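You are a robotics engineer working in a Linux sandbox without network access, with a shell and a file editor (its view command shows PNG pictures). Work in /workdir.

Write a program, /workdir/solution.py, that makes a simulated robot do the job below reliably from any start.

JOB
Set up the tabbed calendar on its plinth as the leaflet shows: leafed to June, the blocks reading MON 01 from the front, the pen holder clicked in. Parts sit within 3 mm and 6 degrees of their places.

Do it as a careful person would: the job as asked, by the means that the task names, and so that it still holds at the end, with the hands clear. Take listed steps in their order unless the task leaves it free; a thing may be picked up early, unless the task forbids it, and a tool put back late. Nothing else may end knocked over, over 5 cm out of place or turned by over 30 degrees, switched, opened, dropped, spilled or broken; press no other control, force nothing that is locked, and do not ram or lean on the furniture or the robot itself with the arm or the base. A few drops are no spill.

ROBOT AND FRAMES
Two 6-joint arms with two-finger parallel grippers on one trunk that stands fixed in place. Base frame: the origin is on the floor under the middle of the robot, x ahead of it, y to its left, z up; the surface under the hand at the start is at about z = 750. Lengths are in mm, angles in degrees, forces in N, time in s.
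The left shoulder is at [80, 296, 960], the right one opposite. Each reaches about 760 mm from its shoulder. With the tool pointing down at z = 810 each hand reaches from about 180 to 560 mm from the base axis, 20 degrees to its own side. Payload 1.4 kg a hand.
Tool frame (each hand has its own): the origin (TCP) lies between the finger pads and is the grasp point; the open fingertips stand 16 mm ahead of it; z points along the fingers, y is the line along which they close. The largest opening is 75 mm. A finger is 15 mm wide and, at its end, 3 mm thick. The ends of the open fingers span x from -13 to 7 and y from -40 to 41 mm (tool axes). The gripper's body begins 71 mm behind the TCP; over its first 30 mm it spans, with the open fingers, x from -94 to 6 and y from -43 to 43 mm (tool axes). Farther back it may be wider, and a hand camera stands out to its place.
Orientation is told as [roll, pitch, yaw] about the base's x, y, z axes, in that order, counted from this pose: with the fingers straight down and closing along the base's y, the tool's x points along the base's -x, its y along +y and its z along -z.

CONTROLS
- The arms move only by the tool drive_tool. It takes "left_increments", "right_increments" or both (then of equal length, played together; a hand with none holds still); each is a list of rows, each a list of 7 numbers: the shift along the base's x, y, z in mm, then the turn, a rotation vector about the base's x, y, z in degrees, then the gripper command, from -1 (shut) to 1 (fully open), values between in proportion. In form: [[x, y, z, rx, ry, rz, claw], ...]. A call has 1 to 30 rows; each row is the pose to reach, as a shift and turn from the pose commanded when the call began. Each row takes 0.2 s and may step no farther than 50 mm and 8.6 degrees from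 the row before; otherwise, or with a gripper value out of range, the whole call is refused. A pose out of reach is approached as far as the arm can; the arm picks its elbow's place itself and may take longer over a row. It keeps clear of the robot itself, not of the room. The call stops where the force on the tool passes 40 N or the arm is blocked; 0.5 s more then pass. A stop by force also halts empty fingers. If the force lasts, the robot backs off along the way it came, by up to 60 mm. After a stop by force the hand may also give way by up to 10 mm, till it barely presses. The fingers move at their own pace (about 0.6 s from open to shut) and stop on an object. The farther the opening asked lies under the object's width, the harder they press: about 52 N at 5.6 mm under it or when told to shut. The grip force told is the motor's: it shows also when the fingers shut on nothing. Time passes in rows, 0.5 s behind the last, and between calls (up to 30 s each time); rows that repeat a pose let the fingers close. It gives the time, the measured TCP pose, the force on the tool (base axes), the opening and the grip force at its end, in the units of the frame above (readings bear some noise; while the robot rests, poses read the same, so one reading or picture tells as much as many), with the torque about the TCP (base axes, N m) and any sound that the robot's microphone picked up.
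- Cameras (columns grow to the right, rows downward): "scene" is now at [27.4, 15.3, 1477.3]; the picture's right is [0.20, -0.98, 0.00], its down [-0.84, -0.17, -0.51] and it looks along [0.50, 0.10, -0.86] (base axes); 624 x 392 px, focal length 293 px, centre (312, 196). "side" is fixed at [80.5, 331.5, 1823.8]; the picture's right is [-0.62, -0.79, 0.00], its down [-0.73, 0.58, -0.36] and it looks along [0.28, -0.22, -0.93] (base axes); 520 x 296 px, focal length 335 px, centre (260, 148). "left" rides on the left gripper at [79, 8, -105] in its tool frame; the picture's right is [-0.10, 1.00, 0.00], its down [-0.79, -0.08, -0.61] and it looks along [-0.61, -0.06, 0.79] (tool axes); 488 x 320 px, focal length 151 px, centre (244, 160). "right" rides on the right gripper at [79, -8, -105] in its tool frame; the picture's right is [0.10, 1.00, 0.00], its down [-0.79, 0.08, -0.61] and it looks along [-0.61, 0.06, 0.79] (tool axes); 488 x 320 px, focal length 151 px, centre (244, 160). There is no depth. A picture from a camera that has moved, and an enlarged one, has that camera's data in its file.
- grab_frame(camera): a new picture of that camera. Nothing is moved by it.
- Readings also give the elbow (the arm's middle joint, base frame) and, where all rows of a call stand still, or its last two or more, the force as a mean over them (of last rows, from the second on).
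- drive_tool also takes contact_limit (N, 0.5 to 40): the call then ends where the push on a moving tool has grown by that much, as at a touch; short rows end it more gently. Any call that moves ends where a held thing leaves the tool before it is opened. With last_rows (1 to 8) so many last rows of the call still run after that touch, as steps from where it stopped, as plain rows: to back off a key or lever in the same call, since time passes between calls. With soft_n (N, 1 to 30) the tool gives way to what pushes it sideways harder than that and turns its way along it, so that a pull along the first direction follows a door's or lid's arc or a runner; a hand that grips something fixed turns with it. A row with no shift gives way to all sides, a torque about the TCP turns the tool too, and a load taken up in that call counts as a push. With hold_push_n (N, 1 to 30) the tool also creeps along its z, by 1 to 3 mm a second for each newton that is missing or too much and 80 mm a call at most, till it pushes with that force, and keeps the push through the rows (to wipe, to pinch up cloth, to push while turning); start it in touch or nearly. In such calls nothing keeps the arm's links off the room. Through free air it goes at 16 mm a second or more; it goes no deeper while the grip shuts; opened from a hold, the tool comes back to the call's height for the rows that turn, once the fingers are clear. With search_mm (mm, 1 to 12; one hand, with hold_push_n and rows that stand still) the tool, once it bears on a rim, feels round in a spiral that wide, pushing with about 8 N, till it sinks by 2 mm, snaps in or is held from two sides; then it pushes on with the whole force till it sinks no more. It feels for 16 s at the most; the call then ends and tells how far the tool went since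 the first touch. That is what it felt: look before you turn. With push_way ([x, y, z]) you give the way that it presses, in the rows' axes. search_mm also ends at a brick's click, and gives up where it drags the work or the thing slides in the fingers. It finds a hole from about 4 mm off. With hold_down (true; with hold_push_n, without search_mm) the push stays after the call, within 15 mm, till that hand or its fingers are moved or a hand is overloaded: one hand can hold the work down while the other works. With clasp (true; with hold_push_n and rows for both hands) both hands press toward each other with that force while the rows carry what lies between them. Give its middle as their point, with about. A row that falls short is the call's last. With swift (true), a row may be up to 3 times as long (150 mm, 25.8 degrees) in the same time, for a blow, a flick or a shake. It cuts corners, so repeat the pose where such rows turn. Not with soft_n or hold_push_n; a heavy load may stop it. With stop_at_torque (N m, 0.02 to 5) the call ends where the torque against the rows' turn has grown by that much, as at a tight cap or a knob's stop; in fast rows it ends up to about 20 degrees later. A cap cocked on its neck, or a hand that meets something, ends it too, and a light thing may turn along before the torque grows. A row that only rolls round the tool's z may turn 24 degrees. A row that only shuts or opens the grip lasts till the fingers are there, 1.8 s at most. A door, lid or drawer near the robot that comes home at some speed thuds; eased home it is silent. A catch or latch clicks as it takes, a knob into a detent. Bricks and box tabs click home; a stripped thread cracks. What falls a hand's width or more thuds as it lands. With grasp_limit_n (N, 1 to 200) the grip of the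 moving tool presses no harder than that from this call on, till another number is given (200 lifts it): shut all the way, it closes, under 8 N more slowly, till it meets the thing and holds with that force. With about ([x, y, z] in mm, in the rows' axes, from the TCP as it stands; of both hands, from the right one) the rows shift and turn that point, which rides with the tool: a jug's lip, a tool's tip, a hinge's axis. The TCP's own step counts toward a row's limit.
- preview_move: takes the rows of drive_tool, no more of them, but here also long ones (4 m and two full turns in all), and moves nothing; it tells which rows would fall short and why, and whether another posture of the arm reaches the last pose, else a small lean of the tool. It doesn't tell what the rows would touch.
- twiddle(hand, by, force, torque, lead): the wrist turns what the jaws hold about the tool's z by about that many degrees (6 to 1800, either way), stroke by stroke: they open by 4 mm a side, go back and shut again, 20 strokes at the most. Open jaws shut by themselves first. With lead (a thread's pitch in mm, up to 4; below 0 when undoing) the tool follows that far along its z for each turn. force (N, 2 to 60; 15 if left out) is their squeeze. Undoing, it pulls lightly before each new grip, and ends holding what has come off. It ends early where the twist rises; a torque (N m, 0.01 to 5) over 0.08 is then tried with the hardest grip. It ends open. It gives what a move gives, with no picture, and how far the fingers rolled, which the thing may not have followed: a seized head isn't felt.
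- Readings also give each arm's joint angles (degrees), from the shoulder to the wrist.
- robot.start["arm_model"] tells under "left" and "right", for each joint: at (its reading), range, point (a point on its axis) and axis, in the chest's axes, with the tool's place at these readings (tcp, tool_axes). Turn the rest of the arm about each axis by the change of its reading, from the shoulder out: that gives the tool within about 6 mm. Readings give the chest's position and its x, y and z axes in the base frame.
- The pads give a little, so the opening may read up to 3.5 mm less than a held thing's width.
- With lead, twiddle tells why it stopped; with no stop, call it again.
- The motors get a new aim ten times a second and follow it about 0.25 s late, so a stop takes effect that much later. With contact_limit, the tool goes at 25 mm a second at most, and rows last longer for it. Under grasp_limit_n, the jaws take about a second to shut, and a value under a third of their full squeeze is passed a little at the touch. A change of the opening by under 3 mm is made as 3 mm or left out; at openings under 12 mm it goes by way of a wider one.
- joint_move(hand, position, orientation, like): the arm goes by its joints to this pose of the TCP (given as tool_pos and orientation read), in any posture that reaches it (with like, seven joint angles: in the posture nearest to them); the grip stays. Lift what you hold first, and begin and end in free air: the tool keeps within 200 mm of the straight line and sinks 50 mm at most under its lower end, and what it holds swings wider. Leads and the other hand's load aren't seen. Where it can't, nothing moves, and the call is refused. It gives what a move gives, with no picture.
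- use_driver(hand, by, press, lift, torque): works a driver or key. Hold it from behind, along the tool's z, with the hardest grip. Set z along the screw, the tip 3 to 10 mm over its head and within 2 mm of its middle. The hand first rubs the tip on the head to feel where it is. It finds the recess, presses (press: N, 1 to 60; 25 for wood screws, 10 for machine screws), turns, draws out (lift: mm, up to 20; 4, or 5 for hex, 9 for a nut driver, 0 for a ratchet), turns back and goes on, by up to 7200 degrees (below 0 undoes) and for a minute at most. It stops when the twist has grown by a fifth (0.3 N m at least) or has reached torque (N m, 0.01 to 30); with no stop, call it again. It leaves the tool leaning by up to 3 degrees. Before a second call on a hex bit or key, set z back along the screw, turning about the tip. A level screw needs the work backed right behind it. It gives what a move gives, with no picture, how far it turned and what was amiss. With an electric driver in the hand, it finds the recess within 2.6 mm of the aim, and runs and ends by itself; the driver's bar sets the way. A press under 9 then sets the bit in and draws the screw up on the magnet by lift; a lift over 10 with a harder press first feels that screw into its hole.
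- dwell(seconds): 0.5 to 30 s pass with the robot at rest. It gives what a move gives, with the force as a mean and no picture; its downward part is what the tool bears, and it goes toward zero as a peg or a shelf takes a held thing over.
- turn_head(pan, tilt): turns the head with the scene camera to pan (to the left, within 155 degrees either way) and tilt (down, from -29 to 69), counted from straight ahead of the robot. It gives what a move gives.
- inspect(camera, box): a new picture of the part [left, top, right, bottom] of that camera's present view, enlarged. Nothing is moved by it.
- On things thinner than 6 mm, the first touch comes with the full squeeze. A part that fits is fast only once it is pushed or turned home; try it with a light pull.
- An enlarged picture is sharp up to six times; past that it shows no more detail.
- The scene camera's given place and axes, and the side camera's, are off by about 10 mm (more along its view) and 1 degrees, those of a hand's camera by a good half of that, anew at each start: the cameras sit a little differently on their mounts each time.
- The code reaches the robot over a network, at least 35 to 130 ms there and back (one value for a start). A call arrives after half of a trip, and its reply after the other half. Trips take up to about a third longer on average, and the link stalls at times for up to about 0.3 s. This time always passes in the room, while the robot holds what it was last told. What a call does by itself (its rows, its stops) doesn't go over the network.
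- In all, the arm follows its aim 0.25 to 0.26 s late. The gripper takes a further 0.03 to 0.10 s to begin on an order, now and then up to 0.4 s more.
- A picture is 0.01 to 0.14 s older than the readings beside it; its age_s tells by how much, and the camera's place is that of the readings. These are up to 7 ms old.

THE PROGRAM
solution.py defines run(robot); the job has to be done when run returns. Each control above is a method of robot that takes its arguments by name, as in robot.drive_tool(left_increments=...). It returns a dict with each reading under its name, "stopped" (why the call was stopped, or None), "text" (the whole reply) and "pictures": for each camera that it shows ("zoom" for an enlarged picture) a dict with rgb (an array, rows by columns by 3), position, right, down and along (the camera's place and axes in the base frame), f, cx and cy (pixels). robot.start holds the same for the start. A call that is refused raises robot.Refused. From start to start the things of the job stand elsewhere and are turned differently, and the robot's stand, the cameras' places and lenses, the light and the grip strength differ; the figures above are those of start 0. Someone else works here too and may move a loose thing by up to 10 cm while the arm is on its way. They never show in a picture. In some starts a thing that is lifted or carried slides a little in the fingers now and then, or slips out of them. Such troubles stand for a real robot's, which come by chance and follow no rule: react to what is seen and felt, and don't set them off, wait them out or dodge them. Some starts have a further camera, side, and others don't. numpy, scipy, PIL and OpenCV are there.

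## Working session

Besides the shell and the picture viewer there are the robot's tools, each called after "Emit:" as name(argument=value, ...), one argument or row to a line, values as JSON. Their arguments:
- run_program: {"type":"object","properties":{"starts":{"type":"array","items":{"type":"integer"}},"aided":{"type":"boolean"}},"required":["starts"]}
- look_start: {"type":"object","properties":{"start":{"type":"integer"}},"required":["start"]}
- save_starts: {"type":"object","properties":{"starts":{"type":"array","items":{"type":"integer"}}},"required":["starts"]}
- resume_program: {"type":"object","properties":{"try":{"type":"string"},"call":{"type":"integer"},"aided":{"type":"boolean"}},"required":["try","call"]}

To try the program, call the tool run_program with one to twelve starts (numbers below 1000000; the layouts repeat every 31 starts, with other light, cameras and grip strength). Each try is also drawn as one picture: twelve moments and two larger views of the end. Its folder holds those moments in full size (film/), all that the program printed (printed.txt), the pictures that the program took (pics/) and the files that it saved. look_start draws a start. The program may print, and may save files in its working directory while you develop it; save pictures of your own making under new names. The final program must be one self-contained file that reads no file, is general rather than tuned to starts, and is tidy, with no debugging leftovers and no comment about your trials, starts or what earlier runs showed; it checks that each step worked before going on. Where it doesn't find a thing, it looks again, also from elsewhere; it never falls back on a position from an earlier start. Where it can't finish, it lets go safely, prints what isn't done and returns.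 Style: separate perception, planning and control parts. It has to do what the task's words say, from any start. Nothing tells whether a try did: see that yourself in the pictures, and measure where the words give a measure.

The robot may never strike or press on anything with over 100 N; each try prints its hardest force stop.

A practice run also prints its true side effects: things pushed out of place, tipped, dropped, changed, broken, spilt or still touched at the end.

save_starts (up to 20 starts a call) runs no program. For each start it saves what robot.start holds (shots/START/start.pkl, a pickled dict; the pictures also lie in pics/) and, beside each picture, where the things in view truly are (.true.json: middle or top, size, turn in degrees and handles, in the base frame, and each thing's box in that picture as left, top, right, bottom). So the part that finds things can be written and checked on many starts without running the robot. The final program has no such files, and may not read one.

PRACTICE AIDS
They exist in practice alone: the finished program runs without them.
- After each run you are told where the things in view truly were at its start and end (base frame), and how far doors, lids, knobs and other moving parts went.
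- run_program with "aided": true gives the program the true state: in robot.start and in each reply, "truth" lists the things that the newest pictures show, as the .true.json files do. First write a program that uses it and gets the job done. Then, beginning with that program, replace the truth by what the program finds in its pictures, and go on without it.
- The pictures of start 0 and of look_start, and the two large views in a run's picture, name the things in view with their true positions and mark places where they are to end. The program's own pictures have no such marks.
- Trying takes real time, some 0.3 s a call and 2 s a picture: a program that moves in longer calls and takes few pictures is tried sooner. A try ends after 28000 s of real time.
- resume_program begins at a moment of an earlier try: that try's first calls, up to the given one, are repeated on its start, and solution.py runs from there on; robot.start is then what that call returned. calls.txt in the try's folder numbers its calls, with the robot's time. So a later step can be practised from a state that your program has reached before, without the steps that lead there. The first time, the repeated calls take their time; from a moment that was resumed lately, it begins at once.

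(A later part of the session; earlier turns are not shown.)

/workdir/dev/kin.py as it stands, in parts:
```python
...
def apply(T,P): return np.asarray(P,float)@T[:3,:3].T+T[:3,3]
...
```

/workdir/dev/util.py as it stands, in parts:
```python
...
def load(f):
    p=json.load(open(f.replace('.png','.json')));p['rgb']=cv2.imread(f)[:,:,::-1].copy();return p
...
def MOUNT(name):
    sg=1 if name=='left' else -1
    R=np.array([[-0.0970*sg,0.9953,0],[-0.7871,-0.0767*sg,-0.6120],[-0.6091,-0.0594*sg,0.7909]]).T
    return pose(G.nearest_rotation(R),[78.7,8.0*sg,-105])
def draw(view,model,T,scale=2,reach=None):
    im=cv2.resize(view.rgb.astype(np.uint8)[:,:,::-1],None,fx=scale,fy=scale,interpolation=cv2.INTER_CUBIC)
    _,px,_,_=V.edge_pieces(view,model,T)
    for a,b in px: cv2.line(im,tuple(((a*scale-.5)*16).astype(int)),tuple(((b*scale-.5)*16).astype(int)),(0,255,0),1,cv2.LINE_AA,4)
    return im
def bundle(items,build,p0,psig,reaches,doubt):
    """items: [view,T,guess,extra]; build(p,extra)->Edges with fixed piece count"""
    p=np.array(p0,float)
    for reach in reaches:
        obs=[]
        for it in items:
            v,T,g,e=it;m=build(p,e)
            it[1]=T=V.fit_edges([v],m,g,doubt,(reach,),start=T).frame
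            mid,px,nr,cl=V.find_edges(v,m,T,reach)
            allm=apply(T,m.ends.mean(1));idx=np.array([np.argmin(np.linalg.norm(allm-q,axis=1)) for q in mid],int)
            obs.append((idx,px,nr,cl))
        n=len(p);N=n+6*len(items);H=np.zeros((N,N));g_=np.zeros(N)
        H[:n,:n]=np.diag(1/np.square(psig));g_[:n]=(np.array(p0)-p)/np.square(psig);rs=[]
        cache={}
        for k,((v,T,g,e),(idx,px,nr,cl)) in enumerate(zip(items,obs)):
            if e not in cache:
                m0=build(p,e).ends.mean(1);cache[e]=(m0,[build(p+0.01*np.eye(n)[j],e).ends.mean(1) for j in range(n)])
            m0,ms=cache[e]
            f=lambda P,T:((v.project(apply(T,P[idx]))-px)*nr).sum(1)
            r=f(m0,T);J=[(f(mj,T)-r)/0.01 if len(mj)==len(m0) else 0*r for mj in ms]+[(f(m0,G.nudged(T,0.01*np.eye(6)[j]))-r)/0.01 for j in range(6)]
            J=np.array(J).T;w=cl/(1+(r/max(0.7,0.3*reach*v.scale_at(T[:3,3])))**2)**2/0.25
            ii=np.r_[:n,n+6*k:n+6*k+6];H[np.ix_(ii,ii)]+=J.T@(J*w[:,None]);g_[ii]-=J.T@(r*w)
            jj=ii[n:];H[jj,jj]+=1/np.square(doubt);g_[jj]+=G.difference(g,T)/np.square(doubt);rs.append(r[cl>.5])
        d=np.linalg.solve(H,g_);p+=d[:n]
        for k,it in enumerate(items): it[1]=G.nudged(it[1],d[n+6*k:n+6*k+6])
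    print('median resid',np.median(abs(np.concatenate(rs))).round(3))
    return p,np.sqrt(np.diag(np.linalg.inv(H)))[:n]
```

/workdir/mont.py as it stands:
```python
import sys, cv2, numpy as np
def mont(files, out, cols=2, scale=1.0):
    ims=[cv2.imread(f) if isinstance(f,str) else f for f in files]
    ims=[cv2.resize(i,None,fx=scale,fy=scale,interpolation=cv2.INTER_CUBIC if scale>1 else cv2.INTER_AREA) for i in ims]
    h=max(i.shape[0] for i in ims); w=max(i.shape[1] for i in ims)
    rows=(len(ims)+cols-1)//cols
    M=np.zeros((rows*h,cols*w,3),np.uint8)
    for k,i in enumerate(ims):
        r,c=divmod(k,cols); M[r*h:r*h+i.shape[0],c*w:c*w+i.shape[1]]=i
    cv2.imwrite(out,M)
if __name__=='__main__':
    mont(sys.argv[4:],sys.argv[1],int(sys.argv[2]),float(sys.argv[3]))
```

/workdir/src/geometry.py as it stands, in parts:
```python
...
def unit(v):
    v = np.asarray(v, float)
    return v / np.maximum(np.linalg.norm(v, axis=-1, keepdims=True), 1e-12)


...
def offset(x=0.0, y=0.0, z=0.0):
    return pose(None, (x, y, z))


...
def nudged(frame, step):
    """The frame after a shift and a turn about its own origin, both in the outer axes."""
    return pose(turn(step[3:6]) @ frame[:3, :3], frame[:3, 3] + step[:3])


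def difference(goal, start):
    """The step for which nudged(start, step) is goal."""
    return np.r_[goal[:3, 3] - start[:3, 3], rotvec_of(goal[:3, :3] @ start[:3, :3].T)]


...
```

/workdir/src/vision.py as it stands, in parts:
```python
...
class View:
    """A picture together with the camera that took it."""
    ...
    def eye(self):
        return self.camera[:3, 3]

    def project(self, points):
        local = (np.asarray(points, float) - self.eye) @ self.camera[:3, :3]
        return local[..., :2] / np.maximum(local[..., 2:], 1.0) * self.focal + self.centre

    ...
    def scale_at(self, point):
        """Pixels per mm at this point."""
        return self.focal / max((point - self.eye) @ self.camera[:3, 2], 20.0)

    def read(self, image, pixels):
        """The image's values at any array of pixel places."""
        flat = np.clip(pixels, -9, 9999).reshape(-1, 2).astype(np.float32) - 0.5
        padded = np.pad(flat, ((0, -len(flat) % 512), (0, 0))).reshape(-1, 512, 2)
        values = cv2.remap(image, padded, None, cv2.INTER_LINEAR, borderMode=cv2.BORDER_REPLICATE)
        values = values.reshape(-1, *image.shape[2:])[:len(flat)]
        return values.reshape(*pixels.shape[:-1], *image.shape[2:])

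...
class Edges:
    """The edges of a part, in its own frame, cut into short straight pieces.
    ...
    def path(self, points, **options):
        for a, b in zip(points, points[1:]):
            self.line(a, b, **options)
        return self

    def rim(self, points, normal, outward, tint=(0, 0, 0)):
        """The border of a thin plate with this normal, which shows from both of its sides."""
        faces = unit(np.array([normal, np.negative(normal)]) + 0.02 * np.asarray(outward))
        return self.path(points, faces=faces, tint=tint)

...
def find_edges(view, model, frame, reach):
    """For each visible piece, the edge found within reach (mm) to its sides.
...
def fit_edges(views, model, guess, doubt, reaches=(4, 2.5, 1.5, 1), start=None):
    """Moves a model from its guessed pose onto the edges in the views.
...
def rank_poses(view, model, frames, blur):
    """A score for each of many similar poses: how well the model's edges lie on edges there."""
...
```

View /tmp/a.png

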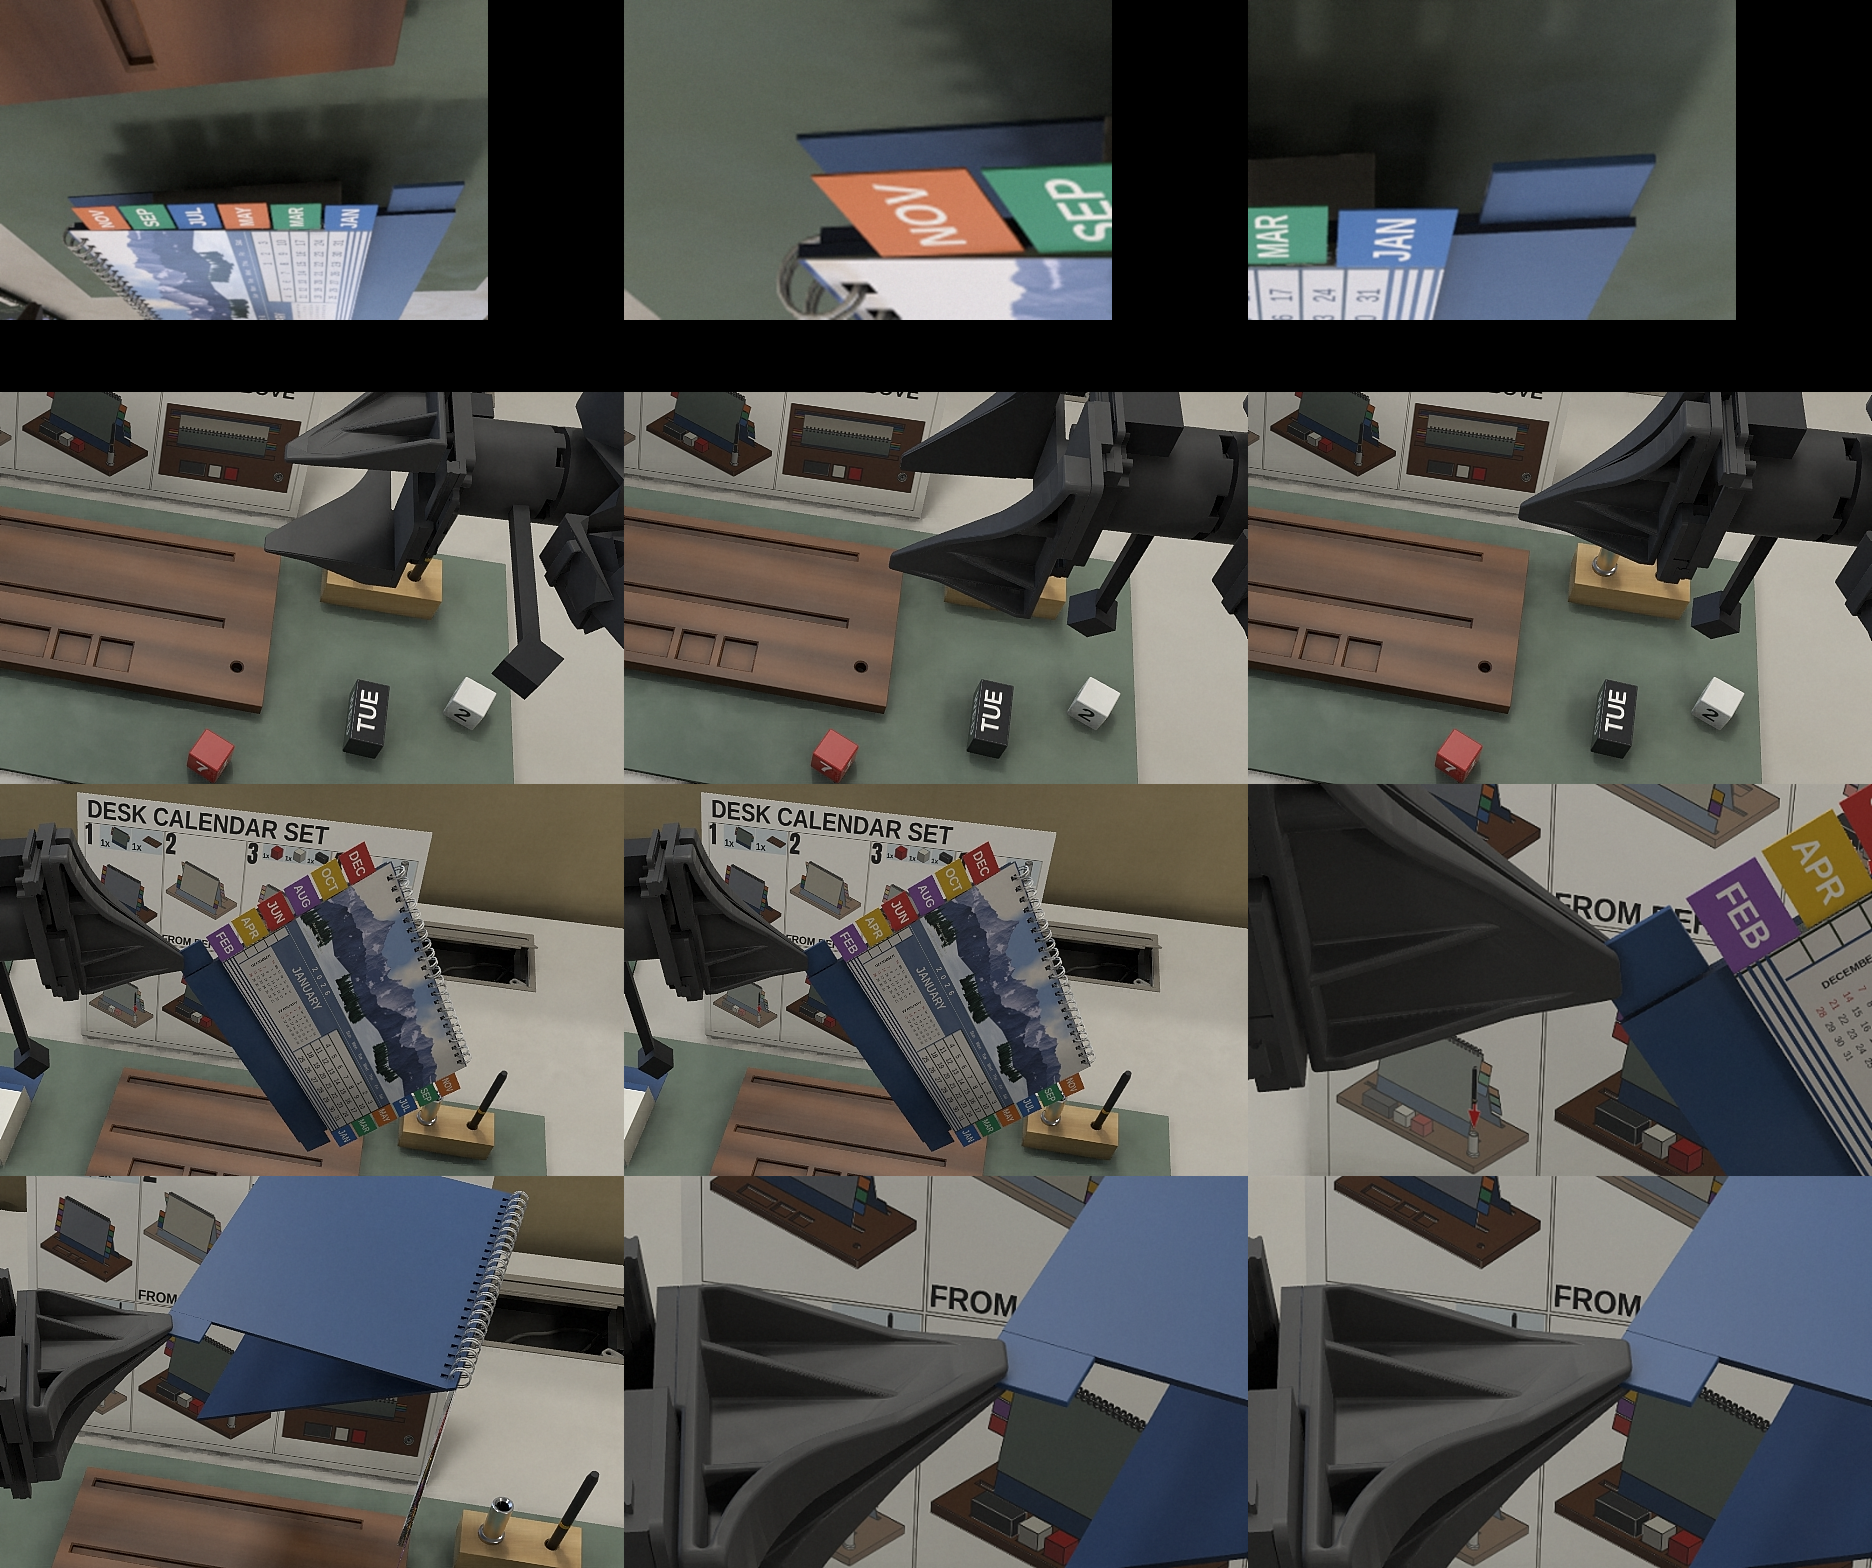

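```bash
cd /workdir; cat /tmp/f.py 2>/dev/null | head -60; cat > /tmp/v.py <<'E'
from util import *
ims=[]
for s in (0,15):
    log=pickle.load(open(f'/workdir/runs/009_start{s}/log.pkl','rb'))
    for e in log:
        if e['tag']=='finger' and e['arm']=='left': ims.append(e['pic']['rgb'][:,:,::-1].copy()); print(e['last']['left_gripper_width'],e['pic']['f'],e['pic']['cx'],e['pic']['cy'])
for s in (0,1):
    st=pickle.load(open(f'/workdir/shots/{s}/start.pkl','rb'))
    for n in ('left','right'): ims.append(st['pictures'][n]['rgb'][:,:,::-1].copy())
mont(ims,'/tmp/a.png',4,1)
E
./py /tmp/v.py
```

```text
from util import *
np.set_printoptions(precision=2)
DARK=-np.ones(3)/3**.5
ZS=np.array([15,8,0,-10,-22,-36.]);ZO=np.array([15,8,0,-10,-22,-36.])
def build(p,w):
    m=V.Edges(100)
    for s in (1,-1):
        inner=np.c_[p[:6],s*(w/2+p[18])+0*ZS,ZS];outer=np.c_[p[6:12],s*(w/2+p[12:18]),ZO]
        for pts,out in((inner,-s*G.Y),(outer,s*G.Y)):
            for a,b in zip(pts,pts[1:]):
                m.rim([a,(a+b)/2,b],unit([0.6,0,-0.8]),out,DARK)
        m.rim([[p[19],s*(w/2-0.2),16],[p[19],s*(w/2+3.2),16]],unit([0.6,0,-0.8]),unit([0.8,0,0.6]),DARK)
    return m
log=pickle.load(open('/workdir/runs/009_start0/log.pkl','rb'))
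f=[l for l in log if l['tag']=='finger'];p=f[4]['pic'];C=MOUNT('right')
tips=np.array([[3,-39,16],[3,39,16]])
r=least_squares(lambda x:np.r_[(proj(p,tips,shift(C,x))-[[169,37],[337,52]]).ravel(),x/10],np.zeros(3));print(r.x,r.fun);C=shift(C,r.x)
Tp=pose(rx(90),[0,-37.5,0]);print(apply(Tp,backproj(p,C,Tp,[[171,50],[168,80],[162,120],[153,200]])))
Tp=pose(rx(90),[0,37.5,0]);print(apply(Tp,backproj(p,C,Tp,[[333,60],[330,100],[330,150],[331,250]])))
Tp=pose(ry(90),[0,0,0]);print(apply(Tp,backproj(p,C,Tp,[[150,57],[124,88],[90,112],[54,140],[9,208],[384,115],[444,160],[486,210]])))
75.1 319.6 241.9 75.1
55.1 319.6 241.9 75.1
34.9 319.6 241.9 75.1
14.9 319.6 241.9 75.1
74.9 319.6 241.9 75.1
55.1 319.6 241.9 75.1
35.3 319.6 241.9 75.1
15.6 319.6 241.9 75.1
```

View /tmp/a.png

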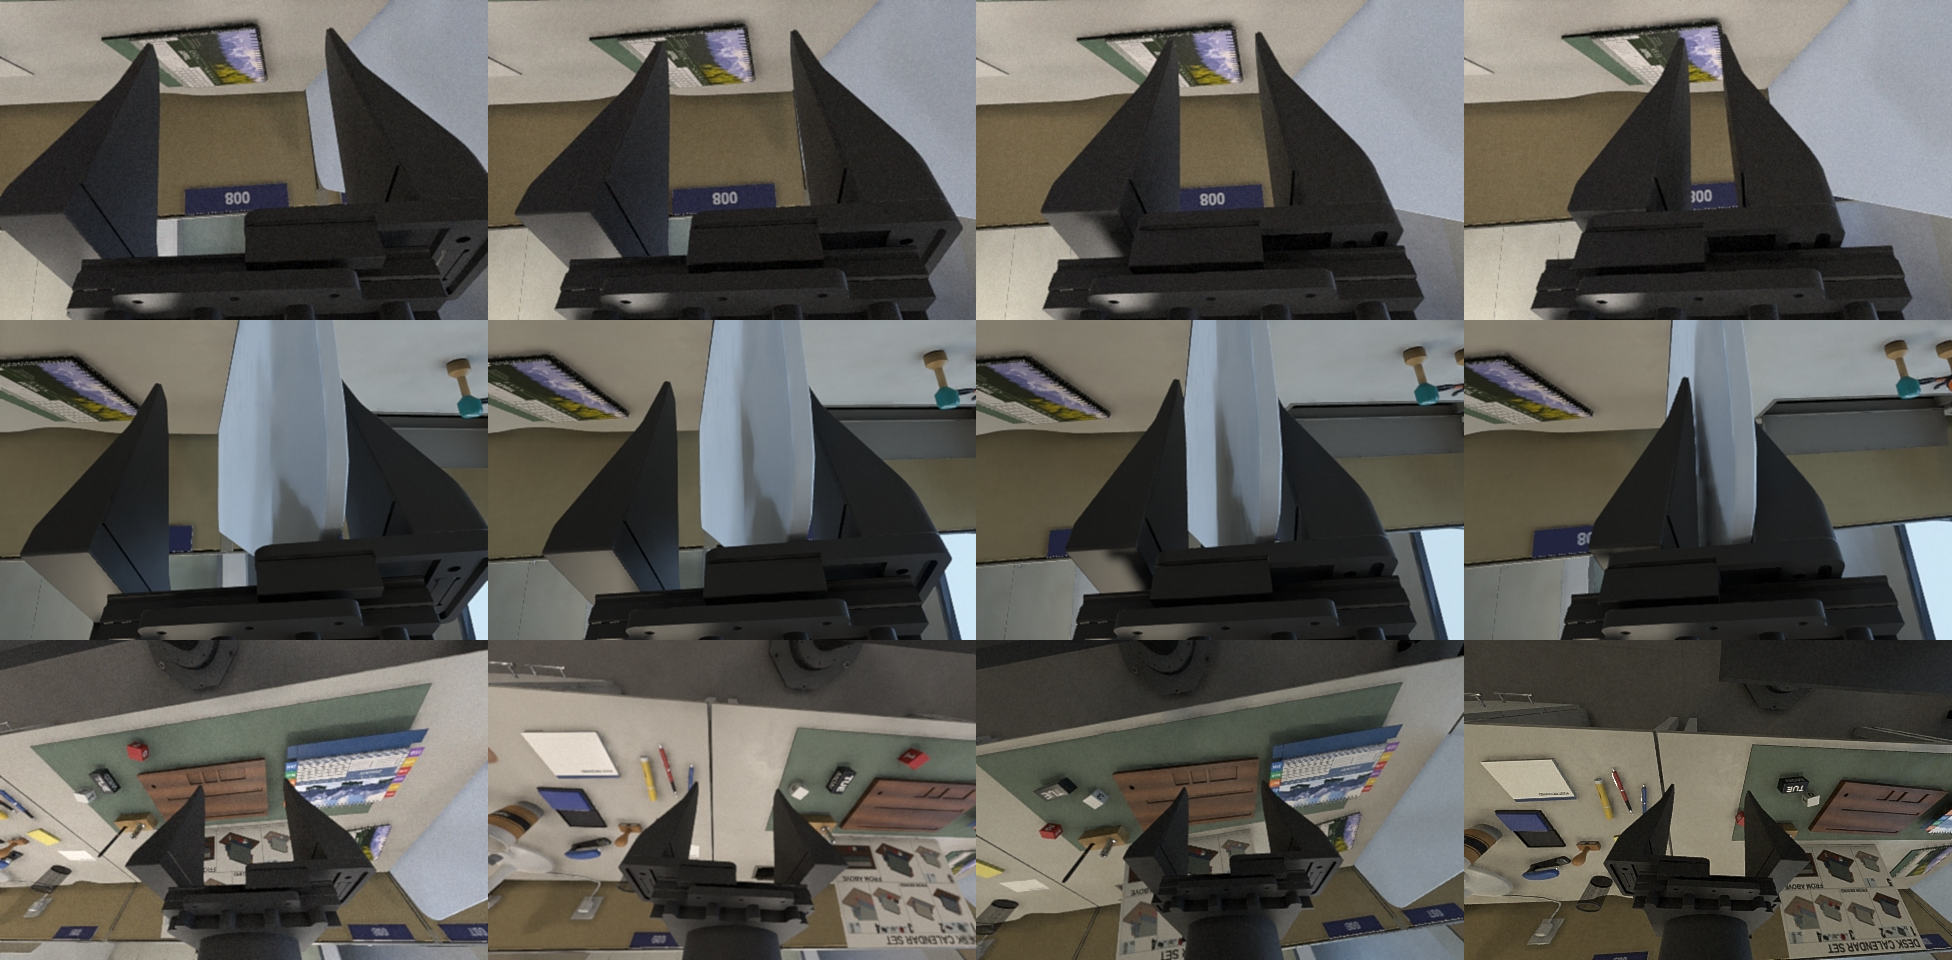

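```bash
cd /workdir; cat > /tmp/f.py <<'E'
from util import *
np.set_printoptions(precision=2)
DARK=-np.ones(3)/3**.5
ZS=np.array([14,6,-4,-16,-30,-44.]);ZO=np.array([14,6,-4,-16,-30,-44.])
N=unit([0.6,0,-0.8])
def build(p,w):
    m=V.Edges(1000)
    for s in (1,-1):
        inner=np.c_[p[:6],s*(w/2+p[18])+0*ZS,ZS];outer=np.c_[p[6:12],s*(w/2+p[12:18]),ZO]
        for pts,out in((inner,-s*G.Y),(outer,s*G.Y)):
            for a,b in zip(pts,pts[1:]):
                m.path([a,(a+b)/2,b],faces=[N,unit(-N+0.3*out)],tint=DARK,trim=0)
        m.path([[p[19],s*(w/2+0.2),16],[p[19],s*(w/2+2.8),16]],faces=[N,unit(-N+0.3*unit([0.8,0,0.6]))],tint=DARK,trim=0)
    return m
items=[]
doubt=[4,4,4,.4,.4,.4]
def add(p,n,w):
    v=V.View(p,MOUNT(n));items.append([v,np.eye(4),np.eye(4),round(w,0)])
for s in range(20):
    st=pickle.load(open(f'/workdir/shots/{s}/start.pkl','rb'))
    for n in ('left','right'): add(st['pictures'][n],n,75)
for s,ns in ((0,('left','right')),(4,('right',)),(15,('right',))):
    log=pickle.load(open(f'/workdir/runs/009_start{s}/log.pkl','rb'))
    for e in log:
        if e['tag']=='finger' and e['arm'] in ns: add(e['pic'],e['arm'],e['last'][e['arm']+'_gripper_width'])
p0=np.r_[np.interp(-ZS,[-14,-2,14,38,48],[-1,-13,-25,-43,-55]),np.zeros(6),np.interp(-ZO,[-14,-4,19,31,43,62],[3,7,12,20,26,28]),0,3]
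m=build(p0,75)
for it in items:
    v=it[0];m=build(p0,it[3])
    fr=[G.offset(*(MOUNT('left')[:3,:3]@[x,y,z])) for x in np.arange(-10,10.1,1) for y in np.arange(-10,10.1,1) for z in (-6,0,6)]
    sc=V.rank_poses(v,m,fr,1.2);it[1]=fr[sc.argmax()]
psig=np.r_[[8]*6,[3]*6,[6]*6,0.5,2]
p,sd=bundle(items,build,p0,psig,[4,4,3,3,2,2,1.5,1.5,1,1,1],doubt)
print(p,sd,sep='\n')
D=np.array([G.difference(it[1],np.eye(4)) for it in items]);print(D);print(D[:40].mean(0),D[:40].std(0))
ims=[draw(it[0],build(p,it[3]),it[1],1) for it in items[40:48]]+[draw(it[0],build(p,it[3]),it[1],2)[250:570,244:732] for it in items[:8]]
mont(ims,'/tmp/a.png',4,1)
E
time ./py /tmp/f.py
```

```text
median resid 0.108
[ -7.27 -14.56 -22.62 -29.78 -38.59 -48.07   4.82   4.8    4.62   5.18   5.43   5.47   1.13   3.03   4.84   6.7   12.39  18.13   0.14   1.75]
[0.81 0.77 0.7  0.68 0.7  0.74 0.61 0.56 0.56 0.53 0.56 0.6  0.32 0.23 0.22 0.19 0.32 0.36 0.1  0.51]
[[  4.69  -0.45  -0.25  -0.05   0.23  -0.13]
 [ -0.78   4.89   3.32  -0.36   0.05   0.25]
 [ -2.96   3.5    8.43  -0.01  -0.15  -0.17]
 [ -7.8    3.27  10.85  -0.07   0.11   0.2 ]
 [  3.78   5.08  -2.08   0.1    0.01  -0.2 ]
 [  3.22   3.5    2.03  -0.17   0.22   0.17]
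 [ -0.8    2.7    2.4   -0.24  -0.04  -0.08]
 [ -5.62  -3.25   3.77   0.17   0.07   0.11]
 [  7.15   1.63  -8.98   0.18  -0.1   -0.1 ]
 [ -5.59   1.96   2.93  -0.21  -0.3    0.2 ]
 [  6.23   2.93  -0.03   0.26  -0.32  -0.23]
 [  1.38  -3.41   1.03  -0.12   0.26   0.22]
 [  1.08  -3.88  -1.91   0.37   0.    -0.26]
 [ -0.72  -2.76   1.28  -0.08  -0.07   0.19]
 [  3.69  -1.42  -2.39   0.49   0.    -0.33]
 [ -1.86  -9.93   0.67   0.02  -0.24  -0.02]
 [ -5.3    2.36  -0.21   0.19   0.21  -0.33]
 [ -1.31   0.78   5.35   0.3   -0.07  -0.01]
 [  2.51   0.86   3.     0.36   0.11  -0.31]
 [ -5.21  -0.64   8.61  -0.23   0.04   0.12]
 [  4.97   4.31  -1.39   0.     0.21  -0.07]
 [ -1.34   5.34  11.42  -0.15   0.08   0.16]
 [  6.22  -4.73 -12.47   0.49  -0.02  -0.28]
 [ -1.42  -4.46   0.22   0.27  -0.01  -0.21]
 [  2.3    2.75   2.74   0.4    0.1   -0.44]
 [  3.91  -5.06  -2.08  -0.11   0.08   0.24]
 [  5.03   6.43  -6.03  -0.09  -0.21  -0.17]
 [  5.87   1.65   2.13   0.05   0.06   0.04]
 [  5.66   1.96  -4.26   0.24   0.26  -0.28]
 [  5.96   0.95  -5.56  -0.42  -0.06   0.3 ]
 [ -5.75   0.64   0.92   0.72   0.03  -0.54]
 [  1.31  -1.87   2.68   0.04   0.1   -0.07]
 [  4.31   1.11   9.09   0.09   0.19  -0.1 ]
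 [  4.31   1.12  -4.08  -0.26  -0.01   0.22]
 [ -0.43   3.27  -8.68   0.18  -0.16  -0.33]
 [  3.18  -1.58   0.96   0.    -0.12  -0.01]
 [ -5.23   2.16   8.3   -0.16   0.05   0.11]
 [ -0.83  -5.57  -1.04   0.46  -0.01  -0.28]
 [ -5.4    7.22   8.74  -0.22  -0.12  -0.12]
 [  2.71  -3.22   3.18  -0.45   0.07   0.4 ]
 [  4.71  -0.55   0.52  -0.11   0.45  -0.25]
 [  5.11  -0.46  -0.1   -0.17   0.34  -0.33]
 [  5.53  -0.34  -0.46  -0.01   0.28   0.13]
 [  6.87  -0.14  -2.4   -0.05  -0.07   0.21]
 [ -0.94   5.02   4.36  -0.53   0.06   0.25]
 [ -0.37   4.79   3.36  -0.45  -0.04   0.23]
 [  0.38   4.58   2.33  -0.54  -0.23   0.1 ]
 [  2.26   4.24  -0.38  -0.47  -0.3   -0.26]
 [ -5.92   2.09   4.3   -0.21  -0.36   0.3 ]
 [ -5.53   1.91   3.78  -0.17  -0.42   0.05]
 [ -5.13   1.88   3.8   -0.31  -0.41  -0.16]
 [ -3.49   1.67   1.88  -0.25  -0.41  -0.19]
 [  1.26  -1.81   3.68  -0.07   0.36  -0.04]
 [  1.65  -2.     2.9   -0.1    0.18  -0.26]
 [  2.42  -2.1    1.78  -0.11   0.09  -0.24]
 [  4.11  -2.29  -0.59  -0.12  -0.2   -0.14]]
[ 0.78  0.5   1.07  0.05  0.01 -0.05] [4.16 3.67 5.31 0.27 0.14 0.23]
real	0m10.110s
user	0m9.905s
sys	0m0.466s
```

View /tmp/a.png

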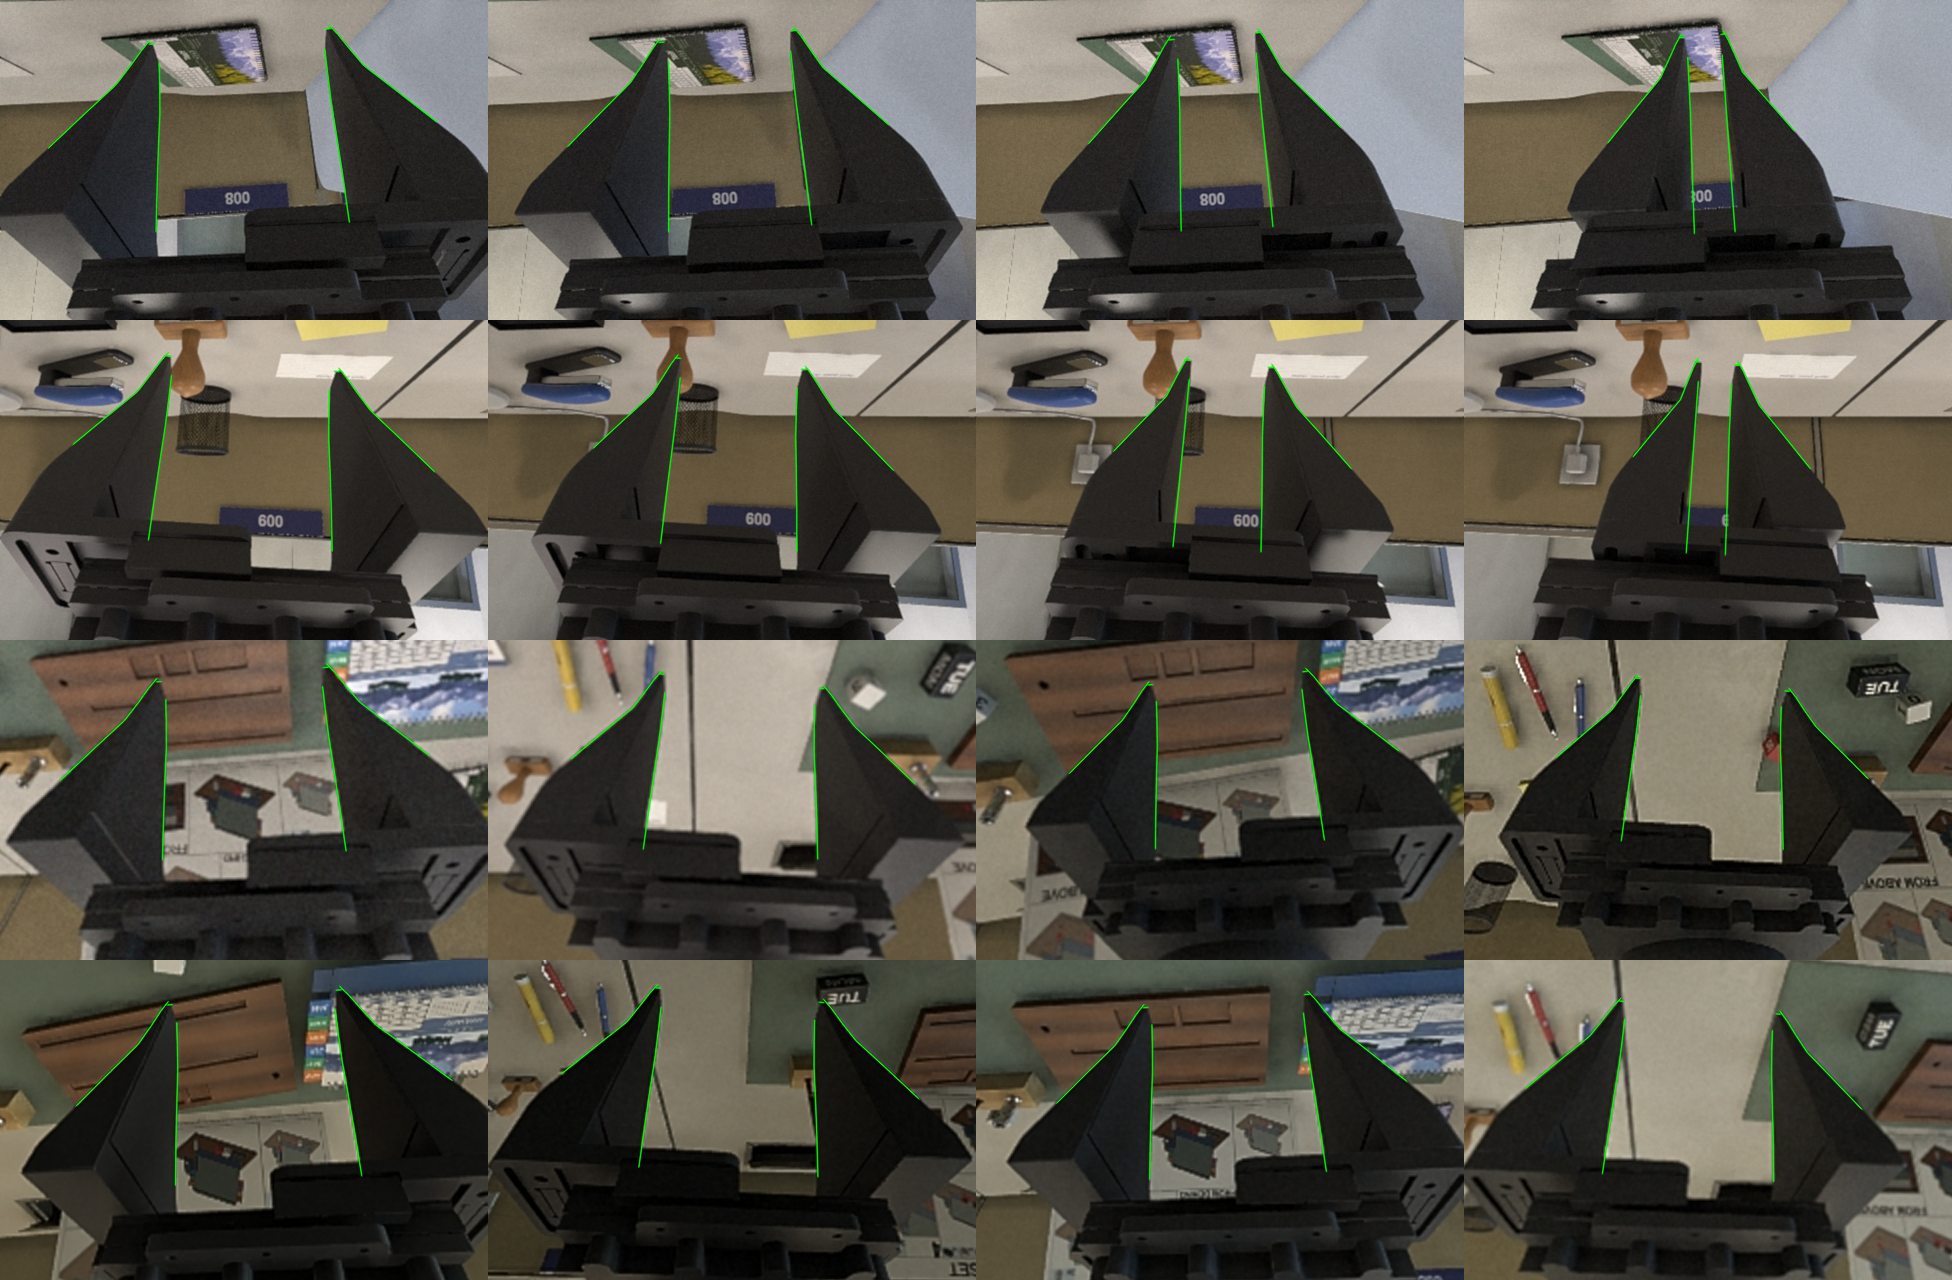

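```bash
cd /workdir; python3 - <<'E'
s=open('dev/util.py').read()
i=s.index('def bundle')
s=s[:i]+'''def bundle(items,build,p0,psig,reaches,doubt,start=None):
    """items: [[(view,extra),...],T,guess]; build(p,extra)->Edges with fixed piece count"""
    p=np.array(p0 if start is None else start,float);n=len(p);doubt=np.array(doubt,float)
    for reach in reaches:
        N=n+6*len(items);H=np.zeros((N,N));g_=np.zeros(N)
        H[:n,:n]=np.diag(1/np.square(psig));g_[:n]=(np.array(p0)-p)/np.square(psig);rs=[];cache={}
        for k,it in enumerate(items):
            vs,T,g=it[:3];ii=np.r_[:n,n+6*k:n+6*k+6]
            for v,e in vs:
                if e not in cache:
                    m=build(p,e);cache[e]=(m,m.ends.mean(1),[build(p+0.01*np.eye(n)[j],e).ends.mean(1) for j in range(n)])
                m,m0,ms=cache[e]
                mid,px,nr,cl=V.find_edges(v,m,T,reach)
                if not len(mid): continue
                allm=apply(T,m0);idx=np.array([np.argmin(np.linalg.norm(allm-q,axis=1)) for q in mid],int)
                f=lambda P,T:((v.project(apply(T,P[idx]))-px)*nr).sum(1)
                r=f(m0,T);J=[(f(mj,T)-r)/0.01 if len(mj)==len(m0) else 0*r for mj in ms]+[(f(m0,G.nudged(T,0.01*np.eye(6)[j]))-r)/0.01 for j in range(6)]
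                J=np.array(J).T;w=cl/(1+(r/max(0.7,0.3*reach*v.scale_at(mid.mean(0))))**2)**2/0.25
                H[np.ix_(ii,ii)]+=J.T@(J*w[:,None]);g_[ii]-=J.T@(r*w);rs.append(r[cl>.5])
            jj=ii[n:];H[jj,jj]+=1/np.square(doubt);g_[jj]+=G.difference(g,T)/np.square(doubt)
        d=np.linalg.solve(H,g_);p+=d[:n]
        for k,it in enumerate(items): it[1]=G.nudged(it[1],d[n+6*k:n+6*k+6])
    print('median resid',np.median(abs(np.concatenate(rs))).round(3))
    return p,np.sqrt(np.diag(np.linalg.inv(H)))[:n]
'''
open('dev/util.py','w').write(s)
E
cat > /tmp/f.py <<'E'
from util import *
np.set_printoptions(precision=2)
DARK=-np.ones(3)/3**.5
ZS=np.array([13,5,-4,-16,-28,-38.]);ZO=np.array([14,6,-4,-14,-24,-34,-44.])
N=unit([0.6,0,-0.8]);EYE=np.array([78.7,0,-105])
def build(p,w):
    m=V.Edges(1000)
    for s in (1,-1):
        inner=np.c_[p[:6],s*(w/2+p[20])+0*ZS,ZS]-EYE;outer=np.c_[p[6:13],s*(w/2+p[13:20]),ZO]-EYE
        for pts,out in((inner,-s*G.Y),(outer,s*G.Y)):
            for a,b in zip(pts,pts[1:]):
                m.path([a,(a+b)/2,b],faces=[unit(N-0.5*out),unit(-N+0.1*out)],tint=DARK,trim=0)
        m.path(np.array([[p[21],s*(w/2+0.0),16],[p[21],s*(w/2+2.0),16]])-EYE,faces=[N,unit(-N+0.3*unit([0.8,0,0.6]))],tint=DARK,trim=0)
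    return m
def build(p,w):
    m=V.Edges(1000)
    for s in (1,-1):
        inner=np.c_[p[:6],s*(w/2+p[20])+0*ZS,ZS]-EYE;outer=np.c_[p[6:13],s*(w/2+p[13:20]),ZO]-EYE
        for pts,out in((inner,-s*G.Y),(outer,s*G.Y)):
            for a,b in zip(pts,pts[1:]): m.rim([a,(a+b)/2,b],N,out,DARK)
    return m
items=[]
doubt=[4,4,4,.5,.5,.5];T0=G.offset(*EYE)
for s in range(20):
    st=pickle.load(open(f'/workdir/shots/{s}/start.pkl','rb'))
    for n in ('left','right'): items.append([[(V.View(st['pictures'][n],MOUNT(n)),75)],T0,T0])
for s,ns in ((0,('left','right')),(4,('right',)),(15,('right',))):
    log=pickle.load(open(f'/workdir/runs/009_start{s}/log.pkl','rb'))
    for n in ns:
        items[2*s+(n=='right')][0]+=[(V.View(e['pic'],MOUNT(n)),round(e['last'][n+'_gripper_width']/5)*5) for e in log if e['tag']=='finger' and e['arm']==n]
p0=np.r_[-8,-15,-22,-30,-38,-44,[5]*7,1.1,3,4.8,6.5,10,14,18,0,2]
for it in items:
    v=it[0][0][0];m=build(p0,75)
    fr=[G.offset(*(EYE+MOUNT('left')[:3,:3]@[x,y,z])) for x in np.arange(-10,10.1,1) for y in np.arange(-10,10.1,1) for z in (-8,0,8)]
    sc=V.rank_poses(v,m,fr,1.2);it[1]=V.fit_edges([v],m,T0,doubt,start=fr[sc.argmax()]).frame
psig=np.r_[[8]*6,[1.5]*7,[6]*7,1,2]
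p,sd=bundle(items,build,p0,psig,[3,3,2,2,1.5,1.5,1,1,1,1,1],doubt)
print(p,sd,sep='\n')
D=np.array([G.difference(it[1],T0) for it in items]);print(D[:40].mean(0),D[:40].std(0))
for it in items:
    if len(it[0])>1:
        print(G.difference(it[1],T0))
        for v,w in it[0]: print('   ',w,G.difference(V.fit_edges([v],build(p,w),T0,doubt,start=it[1]).frame,it[1]))
v,w=items[1][0][1];mont([draw(v,build(p,w),items[1][1],4)],'/tmp/a.png',1,1)
E
time ./py /tmp/f.py
```

```text
median resid 0.102
[-10.09 -17.73 -24.22 -31.39 -39.04 -45.44   4.67   4.67   4.56   4.88   5.13   5.03   4.99   2.54   4.03   5.88   7.48  11.54  15.77  20.05   0.76   2.  ]
[0.69 0.6  0.54 0.54 0.56 0.61 0.5  0.47 0.46 0.46 0.46 0.46 0.48 0.2  0.15 0.14 0.13 0.25 0.23 0.29 0.05 2.  ]
[-0.25  0.51  0.82  0.03  0.01 -0.08] [4.09 3.44 5.22 0.3  0.22 0.27]
[ 2.62 -1.1  -0.17 -0.2   0.54 -0.12]
    75 [ 0.71  0.37 -0.88  0.13 -0.34  0.08]
    75 [ 0.1  -0.01 -0.12  0.07 -0.03 -0.05]
    55 [ 0.42 -0.77 -0.32 -0.13 -0.15 -0.34]
    35 [-0.08  0.34  0.56  0.05 -0.08  0.18]
    15 [ 0.71  0.3  -0.03 -0.01 -0.31  0.17]
[-2.29  4.06  4.29 -0.51  0.08 -0.02]
    75 [ 0.27  0.44 -1.28  0.07 -0.04  0.19]
    75 [-0.    0.6  -0.14  0.02  0.04  0.26]
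    55 [ 0.24  0.65 -0.31  0.1  -0.05  0.3 ]
    35 [ 0.51  0.25 -0.24  0.06 -0.16  0.14]
    15 [ 0.75  0.21 -1.21  0.21 -0.08 -0.01]
[-6.59  2.06  5.06 -0.14 -0.37  0.11]
    75 [ 0.5   0.09 -1.76 -0.01 -0.01  0.08]
    75 [-0.09  0.28 -0.3  -0.01  0.11  0.15]
    55 [-0.24  0.02 -0.17  0.04  0.14 -0.04]
    35 [-0.33  0.02  0.21  0.    0.12 -0.  ]
    15 [ 0.52 -0.47 -0.69 -0.02 -0.04 -0.25]
[-0.74 -2.83  3.01 -0.15  0.46 -0.45]
    75 [ 0.73  1.28 -0.55  0.24 -0.36  0.45]
    75 [ 0.09  1.38  0.05  0.18 -0.03  0.54]
    55 [ 0.33  0.72 -0.09  0.13 -0.14  0.28]
    35 [ 0.64  0.51 -0.51  0.11 -0.2   0.22]
    15 [ 1.08  0.69 -0.8   0.13 -0.29  0.38]
real	0m7.628s
user	0m7.338s
sys	0m0.509s
```

View /tmp/a.png

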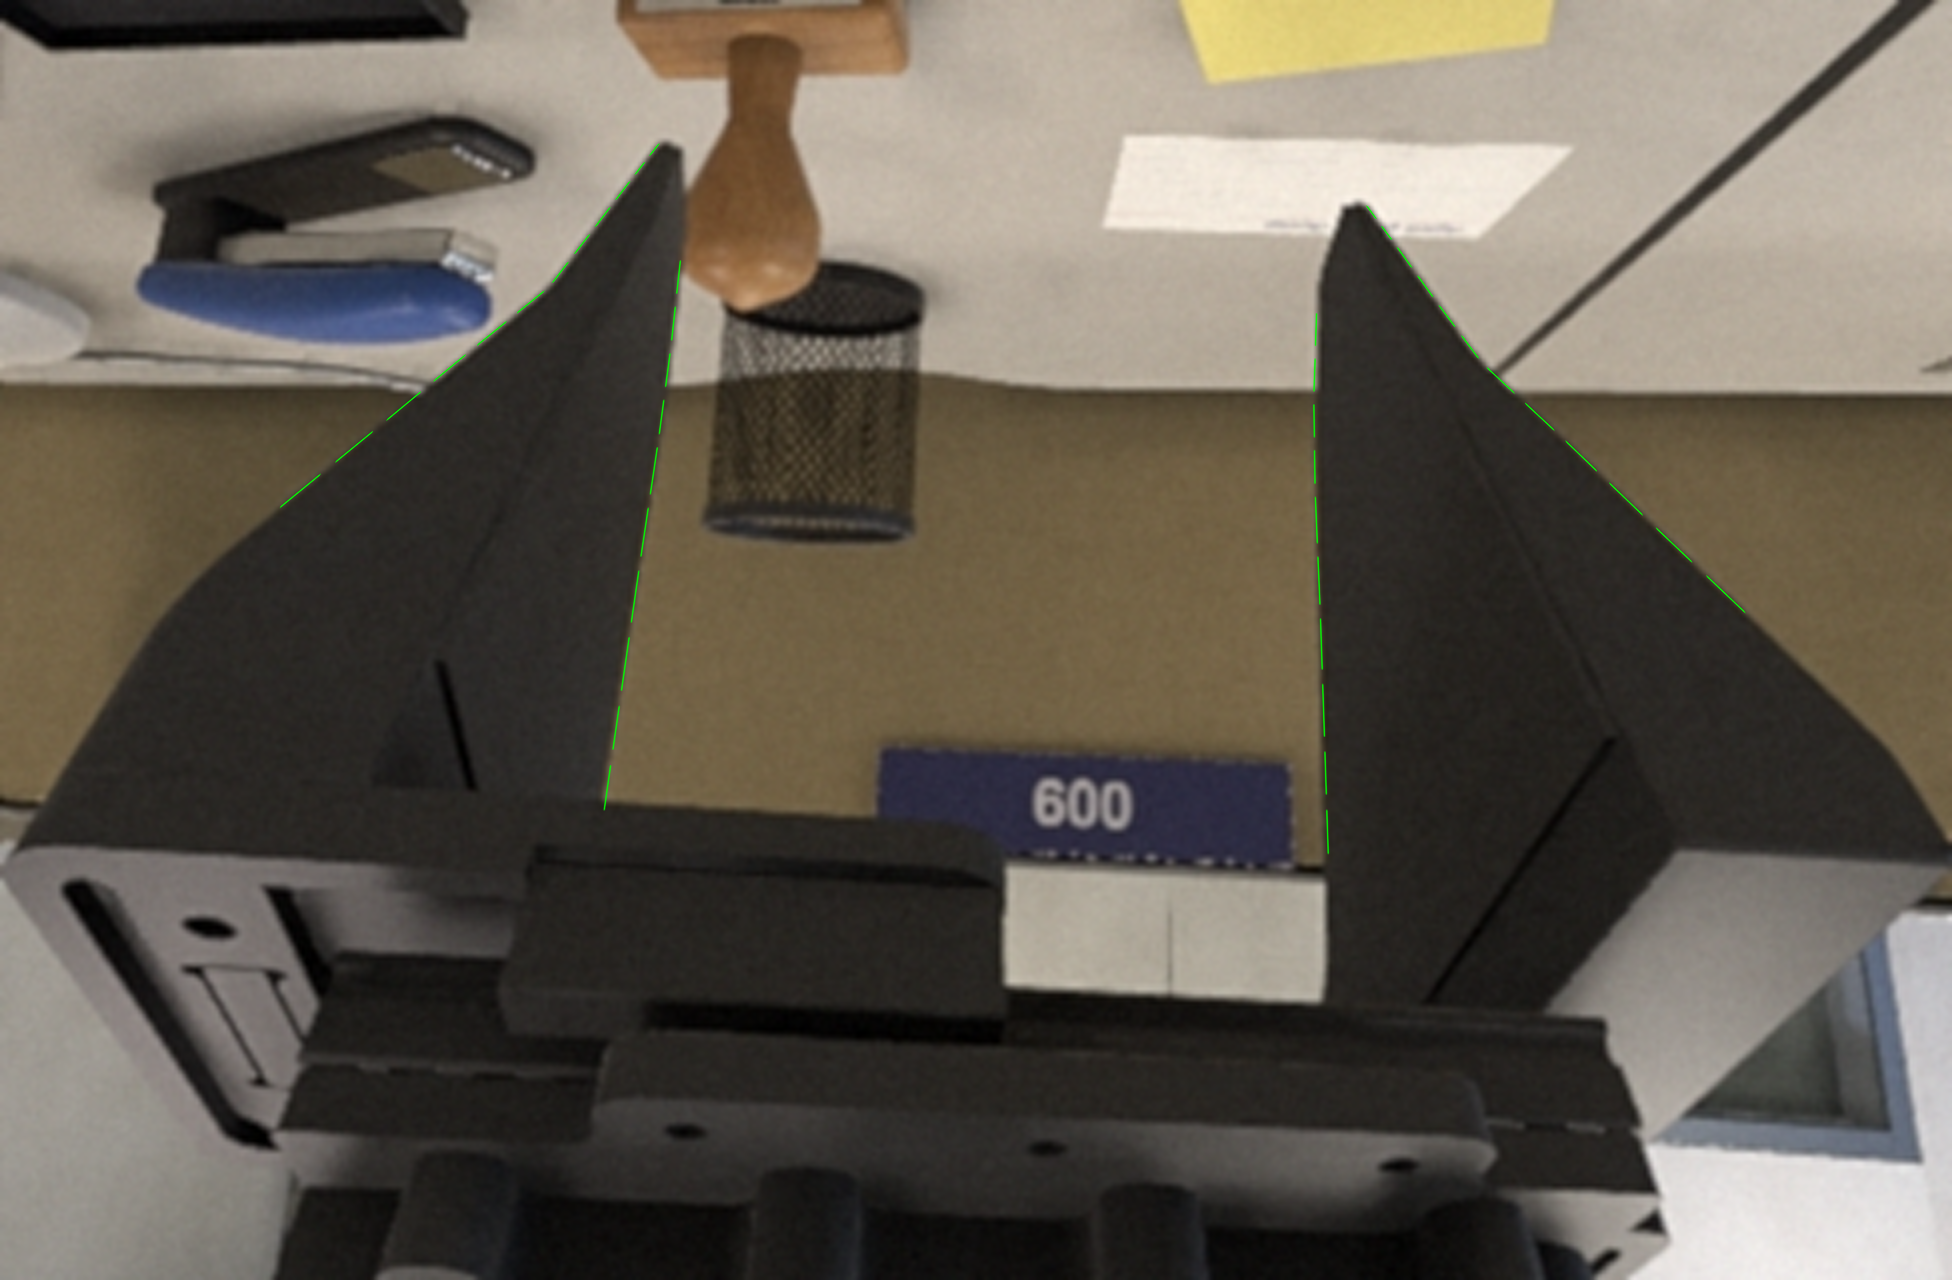

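```bash
cd /workdir; cat > /tmp/v.py <<'E'
from util import *
ims=[]
for s in (0,4,15):
    log=pickle.load(open(f'/workdir/runs/009_start{s}/log.pkl','rb'))
    ims.append([e for e in log if e['tag']=='plinth'][0]['pic']['rgb'][:,:,::-1].copy())
    vs=[e for e in log if e['tag']=='view']
    ims+=[vs[k]['pic']['rgb'][:,:,::-1].copy() for k in (13,17)]
ims+=[f'/workdir/runs/003_start0/pics/{n}.png' for n in ('008_zoom','011_zoom','015_zoom')]
mont(ims,'/tmp/a.png',3,1)
E
./py /tmp/v.py
```

```text
(no output)
```

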